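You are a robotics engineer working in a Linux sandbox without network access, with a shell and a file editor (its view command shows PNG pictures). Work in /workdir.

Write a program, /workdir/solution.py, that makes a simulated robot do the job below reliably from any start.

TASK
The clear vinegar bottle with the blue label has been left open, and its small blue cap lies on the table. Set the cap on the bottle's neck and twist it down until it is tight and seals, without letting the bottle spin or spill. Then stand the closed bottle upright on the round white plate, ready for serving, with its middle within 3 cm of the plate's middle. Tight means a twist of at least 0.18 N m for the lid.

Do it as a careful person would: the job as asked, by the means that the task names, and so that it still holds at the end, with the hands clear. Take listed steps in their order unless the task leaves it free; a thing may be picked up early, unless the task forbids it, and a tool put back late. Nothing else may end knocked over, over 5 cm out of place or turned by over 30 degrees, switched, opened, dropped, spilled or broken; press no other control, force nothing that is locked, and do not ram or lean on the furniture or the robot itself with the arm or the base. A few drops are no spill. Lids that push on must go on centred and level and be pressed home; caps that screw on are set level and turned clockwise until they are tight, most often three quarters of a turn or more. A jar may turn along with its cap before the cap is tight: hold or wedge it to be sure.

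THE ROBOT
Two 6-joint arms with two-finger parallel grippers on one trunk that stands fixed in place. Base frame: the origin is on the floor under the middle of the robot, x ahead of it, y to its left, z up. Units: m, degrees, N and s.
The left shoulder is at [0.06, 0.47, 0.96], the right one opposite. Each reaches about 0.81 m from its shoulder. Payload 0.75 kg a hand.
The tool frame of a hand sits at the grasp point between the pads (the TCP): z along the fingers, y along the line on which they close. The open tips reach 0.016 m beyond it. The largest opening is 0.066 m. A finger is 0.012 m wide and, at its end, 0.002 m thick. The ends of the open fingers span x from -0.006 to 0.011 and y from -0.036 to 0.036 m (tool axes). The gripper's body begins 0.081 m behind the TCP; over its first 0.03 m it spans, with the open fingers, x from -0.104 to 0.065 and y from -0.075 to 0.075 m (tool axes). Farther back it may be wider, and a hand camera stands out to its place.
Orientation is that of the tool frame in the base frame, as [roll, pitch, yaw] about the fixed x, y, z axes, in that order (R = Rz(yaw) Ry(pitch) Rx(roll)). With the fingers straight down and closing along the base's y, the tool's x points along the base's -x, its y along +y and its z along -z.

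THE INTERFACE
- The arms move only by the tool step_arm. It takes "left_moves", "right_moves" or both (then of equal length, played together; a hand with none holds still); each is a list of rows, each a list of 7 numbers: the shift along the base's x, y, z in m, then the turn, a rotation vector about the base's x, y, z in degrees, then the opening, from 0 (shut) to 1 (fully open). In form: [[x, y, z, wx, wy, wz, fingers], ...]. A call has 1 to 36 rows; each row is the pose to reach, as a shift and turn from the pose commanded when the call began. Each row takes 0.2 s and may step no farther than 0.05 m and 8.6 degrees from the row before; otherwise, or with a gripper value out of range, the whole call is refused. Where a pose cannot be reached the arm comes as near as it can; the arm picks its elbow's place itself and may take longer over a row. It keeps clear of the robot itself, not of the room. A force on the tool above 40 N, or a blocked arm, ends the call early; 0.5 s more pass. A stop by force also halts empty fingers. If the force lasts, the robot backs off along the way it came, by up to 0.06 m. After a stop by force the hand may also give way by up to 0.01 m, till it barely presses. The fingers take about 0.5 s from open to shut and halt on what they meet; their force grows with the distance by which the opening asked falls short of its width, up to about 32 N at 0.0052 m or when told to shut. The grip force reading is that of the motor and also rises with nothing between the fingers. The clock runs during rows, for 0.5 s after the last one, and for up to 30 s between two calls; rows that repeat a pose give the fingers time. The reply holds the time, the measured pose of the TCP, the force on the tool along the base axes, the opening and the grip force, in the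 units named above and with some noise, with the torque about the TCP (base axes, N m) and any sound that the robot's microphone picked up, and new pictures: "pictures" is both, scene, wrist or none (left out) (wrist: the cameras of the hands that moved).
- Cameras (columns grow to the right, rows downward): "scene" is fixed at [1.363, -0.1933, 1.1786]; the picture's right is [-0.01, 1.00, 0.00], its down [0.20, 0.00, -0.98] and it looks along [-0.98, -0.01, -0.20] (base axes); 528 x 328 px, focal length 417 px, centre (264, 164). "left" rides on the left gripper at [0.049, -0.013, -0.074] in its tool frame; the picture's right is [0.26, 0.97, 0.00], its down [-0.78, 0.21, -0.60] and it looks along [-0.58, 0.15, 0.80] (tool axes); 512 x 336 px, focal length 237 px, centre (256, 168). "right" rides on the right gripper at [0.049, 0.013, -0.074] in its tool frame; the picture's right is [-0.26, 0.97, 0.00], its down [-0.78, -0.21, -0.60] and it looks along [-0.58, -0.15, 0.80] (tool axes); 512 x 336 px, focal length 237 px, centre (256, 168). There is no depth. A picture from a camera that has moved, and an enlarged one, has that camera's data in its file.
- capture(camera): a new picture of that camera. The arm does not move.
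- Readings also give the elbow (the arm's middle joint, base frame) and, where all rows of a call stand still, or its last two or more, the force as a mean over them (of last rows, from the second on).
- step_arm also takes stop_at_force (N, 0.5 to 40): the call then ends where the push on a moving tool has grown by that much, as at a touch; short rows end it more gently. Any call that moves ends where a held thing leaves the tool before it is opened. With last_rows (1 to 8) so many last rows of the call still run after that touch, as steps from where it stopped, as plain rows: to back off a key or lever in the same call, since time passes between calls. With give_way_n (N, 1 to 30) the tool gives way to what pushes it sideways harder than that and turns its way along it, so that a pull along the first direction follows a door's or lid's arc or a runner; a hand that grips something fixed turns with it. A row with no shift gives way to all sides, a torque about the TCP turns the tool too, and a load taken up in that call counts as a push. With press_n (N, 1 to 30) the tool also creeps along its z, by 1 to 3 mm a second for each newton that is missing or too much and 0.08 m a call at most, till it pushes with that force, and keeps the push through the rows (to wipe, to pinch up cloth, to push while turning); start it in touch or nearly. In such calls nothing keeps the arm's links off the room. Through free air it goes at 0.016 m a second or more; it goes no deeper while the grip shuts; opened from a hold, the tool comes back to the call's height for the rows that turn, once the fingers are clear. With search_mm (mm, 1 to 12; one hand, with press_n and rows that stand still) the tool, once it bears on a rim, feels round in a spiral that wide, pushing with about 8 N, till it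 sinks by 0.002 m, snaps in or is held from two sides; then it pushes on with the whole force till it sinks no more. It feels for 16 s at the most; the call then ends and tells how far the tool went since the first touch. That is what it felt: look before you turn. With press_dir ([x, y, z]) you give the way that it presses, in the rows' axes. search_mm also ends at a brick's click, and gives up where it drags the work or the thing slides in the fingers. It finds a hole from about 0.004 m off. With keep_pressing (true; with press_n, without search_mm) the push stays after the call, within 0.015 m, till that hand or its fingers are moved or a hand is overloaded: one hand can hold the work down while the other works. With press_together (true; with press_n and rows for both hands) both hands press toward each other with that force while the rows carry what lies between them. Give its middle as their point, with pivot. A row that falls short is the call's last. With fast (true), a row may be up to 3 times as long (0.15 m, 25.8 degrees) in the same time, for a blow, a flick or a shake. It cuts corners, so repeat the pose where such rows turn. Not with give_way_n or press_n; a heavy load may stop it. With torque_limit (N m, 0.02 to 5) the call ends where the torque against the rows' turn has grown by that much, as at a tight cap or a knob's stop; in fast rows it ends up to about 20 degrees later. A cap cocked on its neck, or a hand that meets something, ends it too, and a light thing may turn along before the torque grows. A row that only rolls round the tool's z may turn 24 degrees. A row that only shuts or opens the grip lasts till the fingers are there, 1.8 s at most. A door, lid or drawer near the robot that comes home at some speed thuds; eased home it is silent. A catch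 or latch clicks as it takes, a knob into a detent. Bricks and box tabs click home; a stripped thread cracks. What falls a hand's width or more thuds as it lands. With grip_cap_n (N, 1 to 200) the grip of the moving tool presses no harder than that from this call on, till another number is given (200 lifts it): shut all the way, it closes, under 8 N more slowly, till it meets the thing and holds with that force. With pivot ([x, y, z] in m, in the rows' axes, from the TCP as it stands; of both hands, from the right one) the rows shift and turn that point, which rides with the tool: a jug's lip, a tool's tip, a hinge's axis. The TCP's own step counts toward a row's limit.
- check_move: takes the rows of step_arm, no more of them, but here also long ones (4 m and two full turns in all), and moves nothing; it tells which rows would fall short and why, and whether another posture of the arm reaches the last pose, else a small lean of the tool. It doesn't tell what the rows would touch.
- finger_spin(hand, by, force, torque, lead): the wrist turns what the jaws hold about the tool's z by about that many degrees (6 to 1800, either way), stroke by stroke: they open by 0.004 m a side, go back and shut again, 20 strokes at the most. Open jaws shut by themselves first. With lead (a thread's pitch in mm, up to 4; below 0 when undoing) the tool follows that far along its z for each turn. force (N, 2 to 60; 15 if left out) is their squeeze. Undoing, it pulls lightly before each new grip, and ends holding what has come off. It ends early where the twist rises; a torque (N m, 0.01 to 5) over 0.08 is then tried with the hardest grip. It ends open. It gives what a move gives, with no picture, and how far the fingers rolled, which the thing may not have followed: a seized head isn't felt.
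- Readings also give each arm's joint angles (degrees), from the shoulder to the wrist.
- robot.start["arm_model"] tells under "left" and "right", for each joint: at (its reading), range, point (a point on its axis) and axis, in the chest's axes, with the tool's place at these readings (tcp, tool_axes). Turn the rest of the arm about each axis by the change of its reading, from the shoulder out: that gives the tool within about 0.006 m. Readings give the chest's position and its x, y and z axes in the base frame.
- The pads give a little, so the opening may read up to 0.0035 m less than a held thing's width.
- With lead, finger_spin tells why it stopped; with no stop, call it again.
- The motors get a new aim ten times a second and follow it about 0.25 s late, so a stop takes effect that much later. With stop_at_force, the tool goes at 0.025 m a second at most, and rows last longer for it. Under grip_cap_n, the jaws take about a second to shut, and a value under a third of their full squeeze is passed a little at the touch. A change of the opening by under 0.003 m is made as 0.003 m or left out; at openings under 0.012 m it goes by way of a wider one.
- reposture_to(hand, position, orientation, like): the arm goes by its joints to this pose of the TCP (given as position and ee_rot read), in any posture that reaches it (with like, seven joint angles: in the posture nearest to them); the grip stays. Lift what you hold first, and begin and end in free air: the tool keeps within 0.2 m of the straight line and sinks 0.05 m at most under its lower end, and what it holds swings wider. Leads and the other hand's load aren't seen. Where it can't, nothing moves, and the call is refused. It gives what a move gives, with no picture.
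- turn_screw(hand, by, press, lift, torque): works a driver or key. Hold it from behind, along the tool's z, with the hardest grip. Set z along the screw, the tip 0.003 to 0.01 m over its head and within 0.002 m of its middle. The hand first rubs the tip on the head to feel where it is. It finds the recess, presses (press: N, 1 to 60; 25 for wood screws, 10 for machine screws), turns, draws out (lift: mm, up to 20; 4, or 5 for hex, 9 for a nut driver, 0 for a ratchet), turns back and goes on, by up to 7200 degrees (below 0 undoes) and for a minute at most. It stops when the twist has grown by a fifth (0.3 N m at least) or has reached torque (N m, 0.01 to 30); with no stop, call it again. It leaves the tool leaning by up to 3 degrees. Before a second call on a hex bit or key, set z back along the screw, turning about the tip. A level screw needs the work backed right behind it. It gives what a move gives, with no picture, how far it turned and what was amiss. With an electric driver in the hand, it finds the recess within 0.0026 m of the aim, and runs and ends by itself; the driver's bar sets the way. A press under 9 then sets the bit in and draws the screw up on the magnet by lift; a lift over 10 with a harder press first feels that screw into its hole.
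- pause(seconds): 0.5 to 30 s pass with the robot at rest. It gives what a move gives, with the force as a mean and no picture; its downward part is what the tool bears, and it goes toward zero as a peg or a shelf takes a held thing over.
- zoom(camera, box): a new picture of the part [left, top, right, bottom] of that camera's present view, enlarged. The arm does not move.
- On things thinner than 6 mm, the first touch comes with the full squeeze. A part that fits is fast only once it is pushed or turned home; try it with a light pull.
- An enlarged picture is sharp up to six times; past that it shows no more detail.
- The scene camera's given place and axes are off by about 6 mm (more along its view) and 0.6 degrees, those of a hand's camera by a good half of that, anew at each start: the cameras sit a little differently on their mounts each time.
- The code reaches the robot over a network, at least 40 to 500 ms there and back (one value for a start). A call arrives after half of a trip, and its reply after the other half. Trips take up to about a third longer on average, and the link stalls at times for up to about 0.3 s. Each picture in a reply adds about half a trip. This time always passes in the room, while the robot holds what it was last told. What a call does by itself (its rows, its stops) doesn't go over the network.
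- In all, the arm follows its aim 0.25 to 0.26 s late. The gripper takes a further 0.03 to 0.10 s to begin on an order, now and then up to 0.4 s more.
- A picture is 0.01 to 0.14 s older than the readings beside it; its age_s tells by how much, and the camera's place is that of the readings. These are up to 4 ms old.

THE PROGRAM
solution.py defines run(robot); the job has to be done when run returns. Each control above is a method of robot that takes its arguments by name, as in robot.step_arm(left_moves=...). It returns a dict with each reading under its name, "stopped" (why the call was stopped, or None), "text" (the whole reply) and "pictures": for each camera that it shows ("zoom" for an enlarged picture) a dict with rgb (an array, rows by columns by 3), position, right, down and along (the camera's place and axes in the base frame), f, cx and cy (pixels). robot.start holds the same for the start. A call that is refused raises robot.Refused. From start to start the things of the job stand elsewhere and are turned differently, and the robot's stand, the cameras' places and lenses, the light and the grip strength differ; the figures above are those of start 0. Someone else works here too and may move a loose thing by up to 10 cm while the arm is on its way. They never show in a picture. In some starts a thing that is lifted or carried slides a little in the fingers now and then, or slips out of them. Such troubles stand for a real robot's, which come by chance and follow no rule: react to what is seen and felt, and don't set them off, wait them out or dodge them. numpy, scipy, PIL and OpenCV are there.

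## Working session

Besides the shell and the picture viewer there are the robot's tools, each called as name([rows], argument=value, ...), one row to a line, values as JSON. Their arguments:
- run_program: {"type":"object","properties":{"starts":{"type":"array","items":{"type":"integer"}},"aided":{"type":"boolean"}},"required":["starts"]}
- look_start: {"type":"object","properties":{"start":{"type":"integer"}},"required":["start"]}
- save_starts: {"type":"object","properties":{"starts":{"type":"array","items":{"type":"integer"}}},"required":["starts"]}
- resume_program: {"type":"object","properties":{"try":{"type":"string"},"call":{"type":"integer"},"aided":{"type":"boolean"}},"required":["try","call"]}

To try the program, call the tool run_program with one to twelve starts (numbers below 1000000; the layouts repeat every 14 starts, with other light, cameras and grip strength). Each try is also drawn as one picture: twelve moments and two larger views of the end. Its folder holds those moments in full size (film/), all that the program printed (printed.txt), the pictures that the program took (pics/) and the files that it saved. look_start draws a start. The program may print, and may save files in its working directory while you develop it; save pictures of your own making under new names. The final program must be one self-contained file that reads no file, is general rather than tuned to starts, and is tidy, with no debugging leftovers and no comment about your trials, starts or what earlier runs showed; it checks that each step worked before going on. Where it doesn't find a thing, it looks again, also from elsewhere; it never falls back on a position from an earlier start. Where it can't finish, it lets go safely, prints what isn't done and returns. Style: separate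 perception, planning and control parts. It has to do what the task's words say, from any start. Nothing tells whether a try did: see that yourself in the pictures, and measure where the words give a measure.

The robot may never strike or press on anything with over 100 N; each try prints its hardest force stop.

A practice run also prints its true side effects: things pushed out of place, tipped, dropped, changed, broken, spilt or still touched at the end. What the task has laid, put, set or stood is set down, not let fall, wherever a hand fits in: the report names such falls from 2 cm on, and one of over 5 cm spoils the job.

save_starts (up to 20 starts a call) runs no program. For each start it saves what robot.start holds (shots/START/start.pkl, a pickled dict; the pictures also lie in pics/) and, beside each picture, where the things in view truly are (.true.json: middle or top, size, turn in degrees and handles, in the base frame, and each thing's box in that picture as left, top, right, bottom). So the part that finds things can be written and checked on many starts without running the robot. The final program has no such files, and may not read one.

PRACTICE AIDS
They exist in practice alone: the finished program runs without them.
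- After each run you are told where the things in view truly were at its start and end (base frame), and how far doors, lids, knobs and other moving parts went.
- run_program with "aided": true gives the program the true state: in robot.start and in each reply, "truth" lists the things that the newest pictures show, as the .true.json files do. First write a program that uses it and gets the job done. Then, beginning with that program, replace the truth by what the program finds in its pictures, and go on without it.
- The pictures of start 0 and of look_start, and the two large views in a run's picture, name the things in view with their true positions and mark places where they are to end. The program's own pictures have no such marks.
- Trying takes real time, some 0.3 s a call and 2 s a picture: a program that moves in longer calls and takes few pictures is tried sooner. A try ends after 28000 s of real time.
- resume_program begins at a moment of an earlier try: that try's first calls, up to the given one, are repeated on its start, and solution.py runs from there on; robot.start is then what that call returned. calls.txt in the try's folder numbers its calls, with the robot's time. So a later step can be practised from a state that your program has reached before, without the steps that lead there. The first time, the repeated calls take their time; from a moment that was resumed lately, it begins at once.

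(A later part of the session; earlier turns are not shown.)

```bash
cd /workdir && ls && wc -l src/*.py && cat dev.sh build.sh && cat src/a_head.py src/b_view.py
```

```text
__pycache__
build.sh
c1.txt
c2.txt
cmp.py
cmp2.py
d.sh
data.py
dev.py
dev.sh
ed.py
fing.py
kin.py
lat.py
lat0.py
lv.py
mv.py
old_solution.py
pics
play.py
play2.py
reach.py
rep.py
runs
sheet.py
shots
solution.py
src
start0
t1.py
t2.py
t3.py
t4.py
t5.py
t6.py
t7.py
t8.py
tq.py
tq2.py
view
   63 src/a_head.py
  171 src/b_view.py
  159 src/c_fit.py
   78 src/d_find.py
   18 src/dbg.py
  118 src/e_plan.py
  224 src/f_hand.py
  591 src/g_job.py
   63 src/x1.py
   43 src/x2.py
   70 src/x3.py
   35 src/x4.py
   40 src/x5.py
   21 src/x6.py
   26 src/x7.py
   31 src/x8.py
   41 src/x9.py
 1792 total
./build.sh a_head dbg b_view c_fit d_find e_plan f_hand g_job
#!/bin/sh
out=solution.py; : > $out
for f in "$@"; do cat src/$f.py >> $out; done
python3 -m py_compile $out
"""Screw the blue cap onto the vinegar bottle, then stand the bottle on the white plate.

The left hand holds the bottle by its neck from the side; the right hand fetches the cap and
turns it tight from above. The joint readings are several degrees off, so every picture is
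levelled on the tablecloth's regular print and every close move is steered by the hand's camera.
"""
import cv2
import numpy as np
from scipy.spatial.transform import Rotation

# ------------------------------------------------------------------ the things (m)
TABLE_Z = 0.75
CLOTH_WAVES = np.array([20.0, 21.25])  # repeats of the print per metre, along x and y
CAP_RADIUS, CAP_HEIGHT = 0.0156, 0.018
CAP_PROFILE = ((CAP_RADIUS, -0.0088), (CAP_RADIUS, 0.0076), (0.0145, 0.0089))  # radius, height
RING_PROFILE = ((CAP_RADIUS, -0.002), (CAP_RADIUS, 0.002))  # the blue ring under the bottle's thread
CAPPED_PROFILE = ((CAP_RADIUS, -0.002), (CAP_RADIUS, 0.0195), (0.0145, 0.0208))  # ring and cap as one
RING_HEIGHT, LABEL_HEIGHTS = 0.2155, (0.02, 0.118)  # over the bottle's foot
ON_RIM, SEATED, SCREWED_DOWN = 0.0265, 0.015, 0.012  # the cap's middle over the ring's
NECK_RADIUS, BOTTLE_RADIUS = 0.013, 0.033
PLATE_RADIUS, PLATE_RIM, PLATE_FLOOR = 0.099, 0.02, 0.007
TIGHT, TWIST_AIM = 0.18, 0.29  # N m; far more would spin the bottle in the fingers
TWIST_PER_DEGREE = 0.0135  # once the cap bears on its seal

# ------------------------------------------------------------------ the robot
FULL_GAP = 0.066
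SHOULDER = {"left": np.array([0.06, 0.47]), "right": np.array([0.06, -0.47])}
CAMERA_PLACE = {"left": np.array([0.049, -0.013, -0.074]), "right": np.array([0.049, 0.013, -0.074])}
CAMERA_AXES = {  # rows: the picture's right, down and along, in tool axes
    side: np.array([[s * 0.2559, 0.9667, 0.0], [-0.7759, s * 0.2053, -0.5965], [-0.5767, s * 0.1527, 0.8026]])
    for side, s in (("left", 1), ("right", -1))}
FINGER_OUTLINE = np.array([  # tool x, y outward from the pad, tool z
    [-0.0079, 0.0017, -0.004], [-0.0013, 0.0, 0.016], [0.0087, 0.0, 0.016],
    [0.0087, 0.0016, 0.016], [0.0126, 0.0105, -0.004]])
JOINT_PLAY = np.radians([0.14, 1.05, 0.38, 0.12, 0.15, 0.1])  # half the band in which friction holds a joint
UP = np.array([0.0, 0.0, 1.0])


class Trouble(Exception):
    """The job cannot go on."""


class Setback(Trouble):
    """A step failed, but may be tried again."""


def norm(v):
    return float(np.linalg.norm(v))


def unit(v):
    return np.asarray(v, float) / np.linalg.norm(v, axis=-1, keepdims=True)


def at_height(place, z):
    return np.array([place[0], place[1], z])


def apart(a, b):
    """Level distance between two places."""
    return np.linalg.norm(np.asarray(a)[..., :2] - np.asarray(b)[..., :2], axis=-1)


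# ================================================================== PERCEPTION
class View:
    """A picture with its camera's place and axes."""

    def __init__(self, picture, position=None, axes=None):
        self.picture = picture
        self.rgb = np.asarray(picture["rgb"], np.float32)
        self.f = float(picture["f"])
        self.centre = np.array([picture["cx"], picture["cy"]], float)
        self.size = np.array(self.rgb.shape[1::-1])
        self.position = np.array(picture["position"] if position is None else position, float)
        if axes is None:
            axes = Rotation.from_matrix([picture[k] for k in ("right", "down", "along")]).as_matrix()
        self.axes = axes

    def moved(self, turn, shift):
        return View(self.picture, self.position + shift, self.axes @ Rotation.from_rotvec(turn).as_matrix().T)

    def depth(self, points):
        return (points - self.position) @ self.axes[2]

    def project(self, points):
        local = (np.asarray(points, float) - self.position) @ self.axes.T
        return self.centre + self.f * local[..., :2] / np.maximum(local[..., 2:], 1e-3)

    def ray(self, pixels):
        flat = (np.asarray(pixels, float) - self.centre) / self.f
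        return flat @ self.axes[:2] + self.axes[2]

    def on_plane(self, pixels, z):
        ray = self.ray(pixels)
        return self.position + ray * (z - self.position[2]) / ray[..., 2:]

    def shows(self, points, margin=1):
        pixels = self.project(points)
        return np.all((pixels > margin) & (pixels < self.size - margin), axis=-1) & (self.depth(points) > 0.02)

    def log_grey(self):
        return np.log(self.rgb.mean(axis=2) + 25)

    def blue(self):
        """How much bluer than grey each pixel is."""
        red, green, blue = np.moveaxis(self.rgb, 2, 0)
        return blue - np.maximum(red, green)


def sample(image, pixels):
    """The image at these pixel coordinates (any shape, last axis column and row)."""
    pixels = np.asarray(pixels, np.float32)
    flat = np.clip(pixels.reshape(-1, 2) - 0.5, -9, 9999)
    padded = np.resize(flat, (len(flat) // 1024 + 1, 1024, 2))
    values = cv2.remap(image, padded, None, cv2.INTER_LINEAR, borderMode=cv2.BORDER_REPLICATE)
    return values.ravel()[:len(flat)].reshape(pixels.shape[:-1])


def blur(image, sigma):
    return cv2.GaussianBlur(image, (0, 0), sigma)


def robust_solve(rows, values, weights, scale):
    """Weighted least squares that discounts outliers; also gives the weights that remain."""
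    kept = weights
    for _ in range(6):
        solution = np.linalg.solve((rows.T * kept) @ rows + 1e-6 * np.eye(rows.shape[1]), (rows.T * kept) @ values)
        kept = weights / (1 + ((rows @ solution - values) / scale) ** 2)
    return solution, kept


class Cloth:
    """Finds a camera's true tilt, heading and height from the regular print of the tablecloth."""

    STEP, CELL = 0.002, 6

    def __init__(self):
        x, y = np.meshgrid(0.1 + self.STEP * np.arange(312), -0.66 + self.STEP * np.arange(660), indexing="ij")
        self.grid = np.stack([x, y, np.full_like(x, TABLE_Z)], axis=-1)
        self.nodes = self._shrink(self.grid)
        self.vectors = np.array([CLOTH_WAVES, CLOTH_WAVES * [1, -1]])
        self.carriers = {n: [np.exp(-2j * np.pi * n * self.grid[..., :2] @ k).astype(np.complex64)
                             for k in self.vectors] for n in (1, 2)}

    def _shrink(self, image):
        size = (image.shape[1] // self.CELL, image.shape[0] // self.CELL)
        return cv2.resize(image, size, interpolation=cv2.INTER_AREA)

    def waves(self, view, harmonic, window):
        """The print's two diagonal waves at each node, and how clearly both show there (0 to 1)."""
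        seen = view.shows(self.grid).astype(np.float32)
        flat = sample(blur(view.log_grey(), 0.6), view.project(self.grid)) * seen
        detail = np.clip(flat - blur(flat, 5) / np.maximum(blur(seen, 5), 1e-3), -0.7, 0.7) * seen

        def local(image):
            return blur(self._shrink(np.ascontiguousarray(image)), window / self.STEP / self.CELL)

        contrast = np.sqrt(local(detail ** 2)) + 0.03
        waves = [(local(detail * c.real) + 1j * local(detail * c.imag)) / contrast for c in self.carriers[harmonic]]
        clear = np.clip((np.minimum(abs(waves[0]), abs(waves[1])) - 0.08) / 0.1, 0, 1) ** 2
        return waves, clear * (local(seen) > 0.9)

    def _sensitivity(self, view):
        """How each node slides on the table as the camera turns about x, y, z and rises."""
        rays = self.nodes - view.position
        motions = [np.cross(axis, rays) for axis in np.eye(3)] + [np.broadcast_to(UP, rays.shape)]
        return np.stack([(m - rays * m[..., 2:] / rays[..., 2:])[..., :2] for m in motions], axis=-1)

    def _refine(self, view, harmonic, window, by_slope):
        """One step; the phase's slope needs no close guess, the phase itself is more exact."""
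        waves, clear = self.waves(view, harmonic, window)
        slide = self._sensitivity(view)
        rows, values, weights = [], [], []
        for index, wave in enumerate(waves):
            phase = 2 * np.pi * harmonic * np.einsum("k,ijkl->ijl", self.vectors[index], slide)
            if by_slope:
                for a, b in ((np.s_[:-1], np.s_[1:]), (np.s_[:, :-1], np.s_[:, 1:])):
                    rows.append((phase[b] - phase[a]).reshape(-1, 4))
                    values.append(np.angle(wave[b] * np.conj(wave[a])).ravel())
                    weights.append((clear[a] * clear[b]).ravel())
            else:
                offset = np.broadcast_to(np.eye(2)[index], clear.shape + (2,))
                rows.append(np.concatenate([phase, offset], axis=-1).reshape(-1, 6))
                values.append(np.angle(wave * np.conj((wave * clear).sum())).ravel())
                weights.append(clear.ravel())
        rows, values, weights = (np.concatenate(part) for part in (rows, values, weights))
        used = weights > 0
        if weights.sum() < 30:
            return view, 0.0, 0.0
        step, kept = robust_solve(rows[used], values[used], weights[used], 0.05 if by_slope else 0.15)
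        return view.moved(step[:3], step[3] * UP), kept.sum() / 2, kept.sum() / weights.sum()

    def extent(self, views):
        """The corners of a box on the table that these views show to be covered by the cloth."""
        clear = np.max([self.waves(view, 2, 0.015)[1] for view in views], axis=0) > 0.5
        if clear.sum() < 300:
            raise Trouble("the tablecloth is not to be seen")
        return np.percentile(self.nodes[clear][:, :2], [0.5, 99.5], axis=0)

    def level(self, view):
        """The view with its camera corrected, or None where too little of the cloth shows."""
        fine = [(2, 0.018, True), (2, 0.018, False), (2, 0.015, False)]
        for steps in (fine, [(1, 0.025, True)] * 2 + fine, [(2, 0.012, True)] * 3 + fine):
            result = view
            for step in steps:
                result, nodes, agreement = self._refine(result, *step)
            if nodes > 110 and agreement > 0.68 and abs(result.position[2] - view.position[2]) < 0.035:
                return result
        return None


def camera_place_on_hand(picture, side, gap):
    """Where the hand's camera really sits in the tool frame, from the outline of the fingertips."""
    view = View(picture, np.zeros(3), CAMERA_AXES[side])
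    points, normals = [], []
    for sign in (1, -1):
        corners = FINGER_OUTLINE * [1, sign, 1] + [0, sign * gap / 2, 0]
        for start, count in ((0, 30), (1, 20), (3, 30)):
            ends = corners[start:start + 2]
            along = np.diff(view.project(ends - CAMERA_PLACE[side]), axis=0)[0]
            points.append(ends[0] + np.linspace(0.08, 0.92, count)[:, None] * (ends[1] - ends[0]))
            normals.append(np.tile(sign * unit([along[1], -along[0]]), (count, 1)))
    points, normals = np.concatenate(points), np.concatenate(normals)
    place, grey = CAMERA_PLACE[side], view.log_grey()
    for step, count, reach in ((0.0008, 12, 2.0), (0.0003, 5, 1.2), (0.0001, 4, 1.0)):
        ticks = step * np.arange(-count, count + 1)
        places = place + np.stack(np.meshgrid(ticks, ticks, ticks), axis=-1).reshape(-1, 3)
        pixels, image = view.project(points - places[:, None]), blur(grey, reach / 2.5)
        outside, inside, deep = (sample(image, pixels + k * reach * normals) for k in (1, -1, -3))
        score = (np.clip(outside - inside, -0.5, 0.5) - np.minimum(abs(deep - inside), 0.5)).mean(axis=1)
        place = places[score.argmax()]
    return place, float(score.max())
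```

```bash
cd /workdir && cat src/g_job.py
```

```text
class Scout:
    """Looks for things with the scene camera and, from one place after another, with the right hand's."""

    LOOKOUTS = ((0.36, -0.12), (0.36, 0.14), (0.52, -0.1), (0.52, 0.14), (0.42, -0.33), (0.27, -0.05))

    def __init__(self, rig):
        self.rig = rig

    def watch(self, point):
        """Aim the right hand's camera at a point."""
        hand, (position, rotation) = self.rig.right, watching(point)
        motion = hand.motion_to(position, rotation)
        if norm(motion[:3]) > 0.04 or norm(motion[3:]) > 0.15:
            hand.rise()
            hand.move(position, rotation)
        return hand

    def search(self, name, detect, z, near=None):
        """The first place that detect(camera, view) gives; `near` is where the right hand looks first."""
        first = [] if near is None else [near]
        for lookout in (*first, None, *self.LOOKOUTS):
            camera = self.rig.scene if lookout is None else self.watch(at_height(lookout, z))
            place = detect(camera, camera.look())
            if place is not None:
                debug('FOUND', name, camera.name, place, truth(self.rig))
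                return place
        raise Trouble(f"the {name} is nowhere to be seen")

    @staticmethod
    def confirm(camera, view, candidates, fit_body, least):
        """The first candidate whose outline holds in an enlarged picture."""
        for place in candidates:
            fit = fit_body(camera.zoom(view, place, 0.035), place, search=0.008, height_known=True)
            debug('   confirm', fit.centre, fit.support)
            if fit.support > least:
                return fit.centre
        return None

    def ring(self, capped, near=None):
        def detect(camera, view):
            if capped:
                places = cap_candidates(view, TABLE_Z + RING_HEIGHT + PLATE_FLOOR / 2 + CAP_HEIGHT / 2)
                return self.confirm(camera, view, [p - CAP_HEIGHT / 2 * UP for p in places], fit_capped, 0.35)
            return self.confirm(camera, view, ring_candidates(view), fit_ring, 0.55)

        return self.search("bottle", detect, TABLE_Z + RING_HEIGHT, near)

    def cap(self, near=None):
        return self.search("cap", lambda camera, view: self.confirm(
            camera, view, cap_candidates(view, TABLE_Z + CAP_HEIGHT / 2), fit_cap, 0.42), TABLE_Z, near)

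    def plate(self, near=None):
        return self.search("plate", lambda camera, view: find_plate(view), TABLE_Z + RING_HEIGHT / 2, near)

    def top(self, guess, capped):
        """The ring's place as the right hand sees it, given a near guess, or None. The open bottle has to stand."""
        for shift in (0.0, 0.09, -0.09):
            hand = self.watch(guess + [shift, 0, -RING_HEIGHT / 2 * capped])
            view = hand.zoom(hand.look(), guess, 0.065)
            fit = fit_capped(view, guess, search=0.05) if capped else fit_ring(view, guess, search=0.04, height_known=True)
            debug('TOP', fit.centre, fit.support, truth(self.rig))
            if fit.support > 0.38:
                return fit.centre
        return None


class Bottle:
    """Handles the bottle by its neck, with a hand that lies level."""

    def __init__(self):
        self.ring, self.axis, self.hand, self.in_hand = None, UP, None, NECK_GRIP
        self.capped, self.lifted = False, False

    @property
    def held(self):
        return self.hand is not None and (self.hand.holds(NECK_RADIUS) or self.capped and self.hand.holds(CAP_RADIUS))

    @property
    def lean(self):
        return np.degrees(norm(self.axis[:2]))

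    @property
    def foot(self):
        return self.ring - RING_HEIGHT * self.axis

    @property
    def has_slid(self):
        return self.in_hand[0] < NECK_GRIP[0] - 0.005

    def sight(self, search, drops=(0.0,)):
        """Update the ring's place from the hand's own camera; it may be lower by any of these drops."""
        view, fit_top = self.hand.look(), fit_capped if self.capped else fit_ring
        hinges = np.eye(3)[:2] if self.held else ()
        fit = best_fit((fit_top(view, self.ring - drop * UP, search=search, hinges=hinges) for drop in drops), 0.6)
        debug('ring', fit.centre, np.degrees(fit.axis[:2]).round(1), fit.support, (self.hand.to_tool(fit.centre) * 1000).round(1), self.hand.read('finger_gap'), truth(self.hand.rig))
        if fit.support < 0.35 or abs(fit.centre[2] - self.ring[2]) > 0.03 + max(drops):
            raise Setback("the bottle's neck is not where it was")
        self.ring, self.axis = fit.centre, fit.axis

    def grasp(self, hand):
        """Come at the standing bottle in short steps, looking after each, and take its neck."""
        self.hand, self.lifted = hand, False
        hand.take_posture(level=True)
        hand.grip(FULL_GAP)
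        rotation, height = pointing_level(hand.name, self.ring), self.ring[2]
        for back, rise, search in ((0.16, 0.1, 0.05), (0.13, 0.04, 0.025), (0.085, 0.03, 0.015), (0.04, 0.012, 0.012)):
            stand_off = at_height(self.ring, height + rise) - rotation.apply(NECK_GRIP + back * UP)
            if apart(stand_off, hand.position) > 0.08:
                hand.move(at_height(stand_off, hand.position[2]), rotation)
            hand.settle(stand_off, rotation, 0.007, tries=2)
            self.sight(search)
        self.close_in(rotation)

    def close_in(self, rotation):
        for _ in range(5):
            self.hand.settle(self.ring - rotation.apply(NECK_GRIP), rotation, 0.0018, speed=0.06)
            self.sight(0.008)
            if norm(self.hand.to_tool(self.ring) - NECK_GRIP) < 0.0025:
                break
        self.hand.grip(0.034)
        self.hand.grip(0.0)
        self.in_hand = self.hand.to_tool(self.ring)
        self.check_grip()

    def check_grip(self):
        """See where the neck sits in the fingers; gives how far it has slid down since the last look."""
        if not self.held:
            raise Setback("the bottle is not in the fingers")
        before, self.ring = self.in_hand, self.hand.to_base(self.in_hand)
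        self.sight(0.009, drops=(0.0, 0.011, 0.022, 0.033, -0.011, -0.022))
        self.in_hand = self.hand.to_tool(self.ring)
        return before[0] - self.in_hand[0]

    def hover(self, foot, tolerance=0.008):
        """Hold the bottle with its foot at this place; tells whether it got there without sliding."""
        hand, rotation, self.lifted = self.hand, pointing_level(self.hand.name, foot), True
        for _ in range(4):
            goal = foot + RING_HEIGHT * self.axis - rotation.apply(self.in_hand)
            hand.move(goal, rotation, speed=0.07)
            if self.check_grip() > 0.004:
                return False
            if norm(goal - hand.position) < tolerance and goal[2] - hand.position[2] < 0.005:
                break
        return True

    def draw_near(self):
        """Slide a bottle that is too far out to be lifted toward the shoulder, which takes most of its weight."""
        hand, shoulder = self.hand, SHOULDER[self.hand.name]
        for _ in range(25):
            excess = apart(hand.read("position"), shoulder) - LIFT_REACH
            if excess < 0.01:
                return
            if self.lifted:
                inward = unit(at_height(shoulder - hand.position[:2], 0))
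                hand.move(hand.position + min(excess + 0.02, 0.03) * inward, speed=0.04)
            else:
                self.lifted = True
                hand.move(hand.position + 0.026 * UP, speed=0.05)
            self.check_grip()
            if self.has_slid or self.lean > 8 or apart(hand.read("position"), shoulder) < LIFT_REACH + 0.01:
                self.take_anew(TABLE_Z)
        raise Setback("the bottle could not be drawn near")

    def carry(self, plan, floor_at):
        """Follow the path that plan(start) gives. A bottle that slides is taken anew where it can stand."""
        for _ in range(10):
            for foot in plan(self.foot):
                steady = self.hover(foot)
                if self.has_slid and floor_at(self.foot) is not None:
                    self.take_anew(floor_at(self.foot))
                    break
                if not steady:
                    break
            else:
                return
        raise Setback("the bottle keeps sliding in the fingers")

    def set_down(self, floor):
        """Lower the bottle until the hand sinks no more."""
        hand, rotation, place = self.hand, self.hand.rotation, self.hand.position
        stalls = 1 if self.has_slid and self.foot[2] < floor + 0.003 else 0
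        while stalls < (2 if self.foot[2] < floor + 0.007 else 4):
            before = hand.position[2]
            hand.move(at_height(place, before - max(0.007, self.foot[2] - floor - 0.012)), rotation, speed=0.03)
            self.ring = hand.to_base(self.in_hand)
            stalls = stalls + 1 if before - hand.position[2] < 0.0025 else 0
            if (stalls or self.foot[2] < floor - 0.008) and self.check_grip() < -0.003:
                break
            if self.foot[2] < floor - 0.025:
                raise Setback("the bottle found nothing to stand on")
        debug('DOWN', self.foot[2] - floor, truth(hand.rig))
        if self.foot[2] > floor + 0.012:
            raise Setback("something is under the bottle")
        self.lifted = False

    def loosen(self):
        """Let the standing bottle go gently, so that it does not rock, and see that it stays between the fingers."""
        hand = self.hand
        if self.lean > 4:
            hand.move(at_height(hand.position + self.foot - self.ring, hand.position[2]), speed=0.04)
            self.ring = hand.to_base(self.in_hand)
        hand.grip(0.032)
        if self.has_slid:  # a fingertip may have got under the cap's skirt
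            hand.move(self.ring - hand.rotation.apply(NECK_GRIP), speed=0.04)
        hand.grip(FULL_GAP)
        self.sight(0.03)
        for _ in range(3):
            if abs(hand.to_tool(self.ring)[1]) < 0.016:
                return
            hand.move(hand.position - 0.008 * UP, speed=0.04)
            self.sight(0.03)

    def take_anew(self, floor):
        """Set the bottle down, let it right itself and take it again at the proper height."""
        if self.lifted:
            self.set_down(floor)
        self.loosen()
        self.close_in(pointing_level(self.hand.name, self.ring))

    def leave(self):
        """Open the hand and draw it back and up."""
        if self.held:
            self.loosen()
        hand, self.hand, self.lifted = self.hand, None, False
        hand.grip(FULL_GAP)
        hand.move(hand.to_base(-0.045 * UP) + 0.012 * UP, speed=0.08)
        hand.move(at_height(hand.to_base(-0.03 * UP), 1.16))


class Cap:
    """Handles the cap with the right hand, while the left holds the bottle and watches from the side."""

    WOUND, WRIST_END = -155.0, 155.0

    def __init__(self, rig, bottle):
        self.hand, self.helper, self.bottle = rig.right, rig.left, bottle
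        self.place, self.in_hand = None, CAP_GRIP
        self.frame_gap = np.zeros(3)  # between the two hands' reckoning
        self.friction, self.turned, self.askew, self.tight = 0.0, 0.0, False, False

    @property
    def held(self):
        return self.hand.holds(CAP_RADIUS) and not self.hand.lies_level

    def upright(self):
        """The hand's present heading, with the fingers straight down."""
        return pointing_down(bearing(self.hand.rotation.apply([1, 0, 0]), (0, 0)))

    def close_in(self, steps, rotation, visible=None):
        """Come down on the cap, looking after each step (a height and how far to search), and take it."""
        hand = self.hand
        for rise, search in steps + ((0.0, 0.006),) * 5:
            hand.settle(self.place + rise * UP - rotation.apply(CAP_GRIP), rotation, 0.0015 + rise / 12,
                        tries=2 if rise else 4, speed=0.06 + rise)
            fit = fit_cap(hand.look(), self.place, search=search, visible=visible)
            debug('cap', fit.centre, fit.support, (hand.to_tool(fit.centre) * 1000).round(1), truth(hand.rig))
            if fit.support < 0.4:
                raise Setback("the cap is not where it was")
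            self.place = fit.centre
            if norm(hand.to_tool(self.place) - CAP_GRIP) < 0.002:
                break
        hand.grip(0.04)
        hand.grip(0.0)
        self.in_hand = hand.to_tool(self.place)
        if not self.held:
            raise Setback("the fingers missed the cap")

    def pick(self, rotation):
        hand = self.hand
        hand.grip(FULL_GAP)
        hand.move(within_reach(at_height(self.place, SAFE_Z), 0.49), rotation)
        self.close_in(((0.14, 0.02), (0.07, 0.012), (0.025, 0.008)), rotation)
        self.askew = rotation.apply(UP)[2] > -0.99
        hand.move(hand.position + 0.035 * UP, rotation, speed=0.06)
        self.check_grip()

    def check_grip(self):
        hand = self.hand
        if not self.held:
            raise Setback("the cap is not in the fingers")
        guess = hand.to_base(self.in_hand)
        fit = fit_cap(hand.look(), guess, -hand.rotation.apply(UP), search=0.008)
        debug('CAP IN HAND', (hand.to_tool(fit.centre) * 1000).round(1), fit.support, hand.read('finger_gap'), truth(hand.rig))
        if fit.support > 0.3:
            self.in_hand = hand.to_tool(fit.centre)

    def put_down(self, spot):
        """Lay the cap on the table, which levels it."""
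        hand = self.hand
        hand.rise()
        rotation = hand.rotation
        hand.move(within_reach(at_height(spot, SAFE_Z), 0.49), rotation)
        self.place = at_height(spot, TABLE_Z + CAP_HEIGHT / 2)
        hand.settle(self.place + 0.04 * UP - rotation.apply(self.in_hand), rotation, 0.005)
        self.check_grip()
        hand.settle(self.place - rotation.apply(self.in_hand), rotation, 0.003, tries=3, speed=0.04)
        hand.grip(FULL_GAP)
        self.askew = False
        hand.rise()

    def wind_wrist(self):
        """Turn the wrist back for a long stroke, and feel its own friction on the way forward."""
        self.hand.roll(self.WOUND - 9 - self.hand.wrist)
        felt = []
        for _ in range(3):
            self.hand.roll(3.0)
            felt.append(self.hand.twist)
        self.friction = float(np.clip(np.mean(felt), 0.0, 0.2))
        debug('friction', felt)

    def side_view(self):
        """An enlarged picture of the neck from the left hand, and the ring's place in it."""
        if not self.bottle.held:
            raise Setback("the bottle is not in the fingers")
        ring = self.helper.to_base(self.bottle.in_hand)
        view = self.helper.zoom(self.helper.look(), ring + 0.018 * UP, 0.03)
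        fit = fit_ring(view, ring, search=0.003)
        debug('  side', fit.centre, fit.support, truth(self.hand.rig))
        return view, fit.centre if fit.support > 0.4 else ring

    def over_neck(self, search):
        """The cap's place, counted from the ring, as the left hand sees it; None where too little of it shows."""
        view, ring = self.side_view()
        reckoned = self.hand.to_base(self.in_hand)
        fit = fit_skirt(view, reckoned - self.frame_gap, self.hand.rotation.apply([0, 1, 0]), search)
        debug('OVER', ((fit.centre - ring) * 1000).round(1), round(fit.lean, 1), fit.support, (self.frame_gap * 1000).round(1), self.hand.read('contact_force'))
        if fit.support < 0.55 or fit.centre[2] - ring[2] > ON_RIM + 0.0068:
            return None
        self.askew, self.frame_gap = fit.lean > 5, reckoned - fit.centre
        if self.askew:
            raise Setback("the cap sits askew in the fingers")
        return fit.centre - ring

    def approach(self):
        """Bring the cap roughly over the bottle's mouth, low enough for the left hand's camera."""
        hand, self.frame_gap = self.hand, np.zeros(3)
        hover = self.helper.to_base(self.bottle.in_hand) + (ON_RIM + 0.005) * UP
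        hand.move(hover + 0.052 * UP, self.upright())
        self.wind_wrist()
        self.check_grip()
        rotation = self.upright()
        hand.settle(hover + 0.015 * UP - rotation.apply(self.in_hand), rotation, 0.004)
        for _ in range(7):
            hand.settle(hover + self.frame_gap - rotation.apply(self.in_hand), rotation, 0.002, tries=3, speed=0.05)
            over = self.over_neck(0.014)
            if over is None:
                self.frame_gap = self.frame_gap - 0.002 * UP
            elif norm(over[:2]) < 0.004:
                return over
        raise Setback("the cap could not be brought over the neck")

    def seat(self):
        """Lower the cap onto the neck in small steps, centring it after each."""
        hand, over = self.hand, self.approach()
        for attempt in range(30):
            if over is None:
                hand.nudge(-0.002 * UP)
            elif over[2] < SEATED + 0.004:
                self.bottle.capped, self.turned = True, 0.0
                return
            elif over[2] < ON_RIM - 0.003 or norm(over[:2]) < 0.0009 + 0.00004 * attempt:
                hand.nudge(at_height(-0.6 * over, -0.003))
            else:
                hand.nudge(at_height(-over, 0.002 if over[2] < ON_RIM + 0.0005 else 0.0))
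            before, over = over, self.over_neck(0.005)
            if over is None and before is None or not self.held:
                break
        raise Setback("the cap did not drop onto the neck")

    def take_again(self, lift):
        """Take the cap that sits this high on the neck, with the wrist wound back."""
        hand = self.hand
        hand.grip(FULL_GAP)
        hand.rise()
        self.place = self.helper.to_base(self.bottle.in_hand) + lift * UP
        hand.move(at_height(self.place, SAFE_Z + 0.01), self.upright())
        self.wind_wrist()
        self.close_in(((0.04, 0.02),), self.upright(), visible=lambda centre, offsets: offsets[:, 2] > -0.005)

    def screw(self):
        """Turn clockwise, in ever smaller steps as the twist grows; gives the greatest twist that was felt."""
        hand, felt, borne, greatest = self.hand, [0.0], 0.0, 0.0
        while greatest < TWIST_AIM and borne < 50 and self.turned < 1500:
            if not self.held or hand.wrist > self.WRIST_END:
                self.take_again(SCREWED_DOWN)
            angle = float(np.clip(0.75 * (TWIST_AIM - felt[-1]) / TWIST_PER_DEGREE, 1.5, 14))
            hand.roll(angle, per_row=7.0, press_n=5)
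            felt.append(hand.twist - self.friction)
            greatest = max(greatest, np.mean(felt[-2:]))
            self.turned += angle
            borne += angle * (greatest > TIGHT)
            debug('turn', round(self.turned), round(felt[-1], 2), hand.position, hand.wrist, hand.read('finger_gap'))
        debug('SCREWED', self.turned, greatest, 0)
        return greatest

    def tighten(self):
        twist = self.screw()
        lift = cap_lift(*self.side_view())
        if (self.turned < 180) if lift is None else (lift > SCREWED_DOWN + 0.0017):
            self.hand.roll(self.WOUND - 10 - self.hand.wrist, per_row=8.0)
            self.bottle.capped = False
            raise Setback("the cap did not take the thread")
        if twist < TIGHT + 0.04:
            raise Setback("the cap did not come tight")
        self.tight = True
        self.hand.grip(FULL_GAP)
        self.hand.rise()


class Job:
    """The steps of the task, each checked, and the way back from a setback."""

    def __init__(self, robot):
        self.rig = Rig(robot)
        self.left, self.right = self.rig.left, self.rig.right
        self.scout, self.bottle = Scout(self.rig), Bottle()
        self.cap = Cap(self.rig, self.bottle)
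        self.area = self.plate = None

    def survey(self):
        self.left.move(np.array([0.26, 0.28, 1.15]), pointing_down(-20))
        self.right.move(np.array([0.3, -0.2, 1.14]), pointing_down(0))
        self.area = self.rig.cloth.extent([self.left.calibrate(), self.right.calibrate(), self.rig.scene.look()])
        debug('AREA', self.area)

    def move_bottle(self, cap):
        """Stand the bottle clear of the cap's place or, with no such place, where the cap is to go on."""
        if not self.right.lies_level:
            self.plate = self.scout.plate()
        self.bottle.draw_near()
        spot = best_spot(self.bottle.ring, cap, self.plate, self.area)
        debug('SPOT', spot)
        obstacles = [(self.plate, PLATE_RADIUS)] + ([] if cap is None else [(cap, CAP_RADIUS)])
        self.bottle.carry(lambda start: path_round(start, spot, obstacles), lambda foot: floor_under(foot, self.plate, cap))
        self.bottle.set_down(TABLE_Z)

    def register(self):
        """Make the left hand's reckoning agree with the right's on where the held bottle is."""
        bottle = self.bottle
        seen = self.scout.top(bottle.ring, bottle.capped)
        if seen is not None:
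            self.left.offset += seen - bottle.ring
            bottle.ring = self.left.to_base(bottle.in_hand)

    def fetch_bottle(self):
        """The right hand brings a bottle that stands too far off for the left."""
        self.lay_cap_aside()
        self.plate, cap = self.scout.plate(), None if self.bottle.capped else self.scout.cap()
        self.bottle.grasp(self.right)
        self.move_bottle(cap)
        self.bottle.leave()
        self.right.take_posture(level=False)

    def hold_bottle(self):
        if self.bottle.held:
            self.bottle.check_grip()
            return
        self.bottle.ring = self.scout.ring(self.bottle.capped, self.scout.ring(self.bottle.capped))
        if apart(self.bottle.ring, SHOULDER["left"]) > max(LEVEL_REACH, apart(self.bottle.ring, SHOULDER["right"])):
            self.fetch_bottle()
            self.bottle.ring = self.scout.ring(self.bottle.capped, self.bottle.ring)
        self.bottle.grasp(self.left)
        self.register()

    def lay_cap_aside(self):
        if self.cap.held:
            self.plate = self.scout.plate()
            self.cap.put_down(spot_for_cap(self.bottle.ring, self.plate, self.area))

    def take_cap(self):
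        """Take the cap from straight above, first making room for the hand."""
        for _ in range(3):
            self.lay_cap_aside()
            self.plate, self.cap.place = self.scout.plate(), self.scout.cap(self.scout.cap())
            if room_for_cap(self.bottle.ring, self.cap.place) < 0:
                self.move_bottle(self.cap.place)
                self.register()
                self.cap.place = self.scout.cap(self.cap.place)
            if room_for_cap(self.bottle.ring, self.cap.place) > -0.012:
                self.cap.pick(pointing_at_cap(self.cap.place, self.plate))
                if not self.cap.askew:
                    return
        raise Setback("the cap could not be taken from above")

    def close_bottle(self):
        bottle, cap = self.bottle, self.cap
        self.hold_bottle()
        if not bottle.capped and not cap.held and cap.place is not None:
            lift = cap_lift(*cap.side_view())
            if lift is not None:
                cap.take_again(lift)
        if not bottle.capped:
            if cap.askew or not cap.held:
                self.take_cap()
            self.right.rise()
            if bottle.lifted or apart(bottle.ring, SHOULDER["right"]) > UPRIGHT_REACH + 0.025:
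                self.scout.watch(bottle.ring)
                self.move_bottle(None)
            bottle.take_anew(TABLE_Z)
            cap.check_grip()
            self.register()
            cap.seat()
        cap.tighten()

    def serve_bottle(self):
        """Carry the bottle to the plate in stages, looking at both after each, and stand it there."""
        bottle = self.bottle
        self.hold_bottle()
        for stage in range(14):
            self.register()
            self.plate = self.scout.plate((bottle.foot + self.plate) / 2)
            miss = apart(bottle.foot, self.plate)
            debug('OFF PLATE', (bottle.foot - self.plate)[:2] * 1000, truth(self.rig))
            if miss < 0.018 and not bottle.lifted:
                break
            if miss < min(0.006 + 0.001 * stage, 0.016):
                bottle.set_down(self.plate[2])
            else:
                bottle.carry(lambda start: path_onto(start, self.plate)[:5], lambda foot: floor_under(foot, self.plate))
        else:
            raise Setback("the bottle did not come to the plate's middle")
        bottle.leave()
        seen, self.plate = self.scout.top(bottle.ring, capped=True), self.scout.plate(bottle.foot)
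        if seen is None or abs(seen[2] - self.plate[2] - RING_HEIGHT) > 0.015:
            raise Setback("the bottle is not seen standing on the plate")
        bottle.ring = seen
        debug('FINAL', (seen - self.plate) * 1000, truth(self.rig))
        if apart(seen, self.plate) > 0.022:
            raise Setback("the bottle stands off the plate's middle")

    def clear_right_hand(self):
        if not self.right.lies_level:
            if self.bottle.capped or not self.cap.held:
                self.right.grip(FULL_GAP)
            self.right.rise()

    def release_bottle(self):
        """Stand the bottle where it is, or on the plate if it hangs over the rim, and take the hand away."""
        bottle = self.bottle
        if bottle.held and bottle.lifted:
            if floor_under(bottle.foot, self.plate) is None:
                bottle.carry(lambda start: path_onto(start, self.plate), lambda foot: None)
            bottle.set_down(floor_under(bottle.foot, self.plate) or self.plate[2])
        if bottle.hand:
            bottle.leave()

    def recover(self, afresh):
        """Bring both hands to a state from which the job can go on."""
        self.clear_right_hand()
        if afresh or self.bottle.hand is self.right or not self.bottle.held:
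            self.release_bottle()
        self.right.take_posture(level=False)

    def let_go(self):
        """Put down what the hands hold and take them away."""
        for step in (self.clear_right_hand, self.lay_cap_aside, self.release_bottle):
            try:
                step()
            except Trouble as trouble:
                print(f"While letting go: {trouble}.")

    def do(self):
        self.survey()
        setbacks = []
        while len(setbacks) < 5:
            try:
                if setbacks:
                    self.recover(afresh=setbacks[-1] in setbacks[:-1])
                if not self.cap.tight:
                    self.close_bottle()
                self.serve_bottle()
                return
            except Setback as setback:
                setbacks.append(str(setback))
                print(f"Setback: {setback}.")
                debug('SETBACK', setback)
        raise Trouble("there were too many setbacks")


def run(robot):
    job = Job(robot)
    keep(robot)  # debug
    try:
        job.do()
        print("Done: the cap is tight and the bottle stands on the plate.")
    except Trouble as trouble:
        job.let_go()
        left_undone = "" if job.cap.tight else "the cap is not tight and "
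        print(f"Not done: {left_undone}the bottle is not served, as {trouble}.")
    finally:  # debug
        dump()  # debug
```

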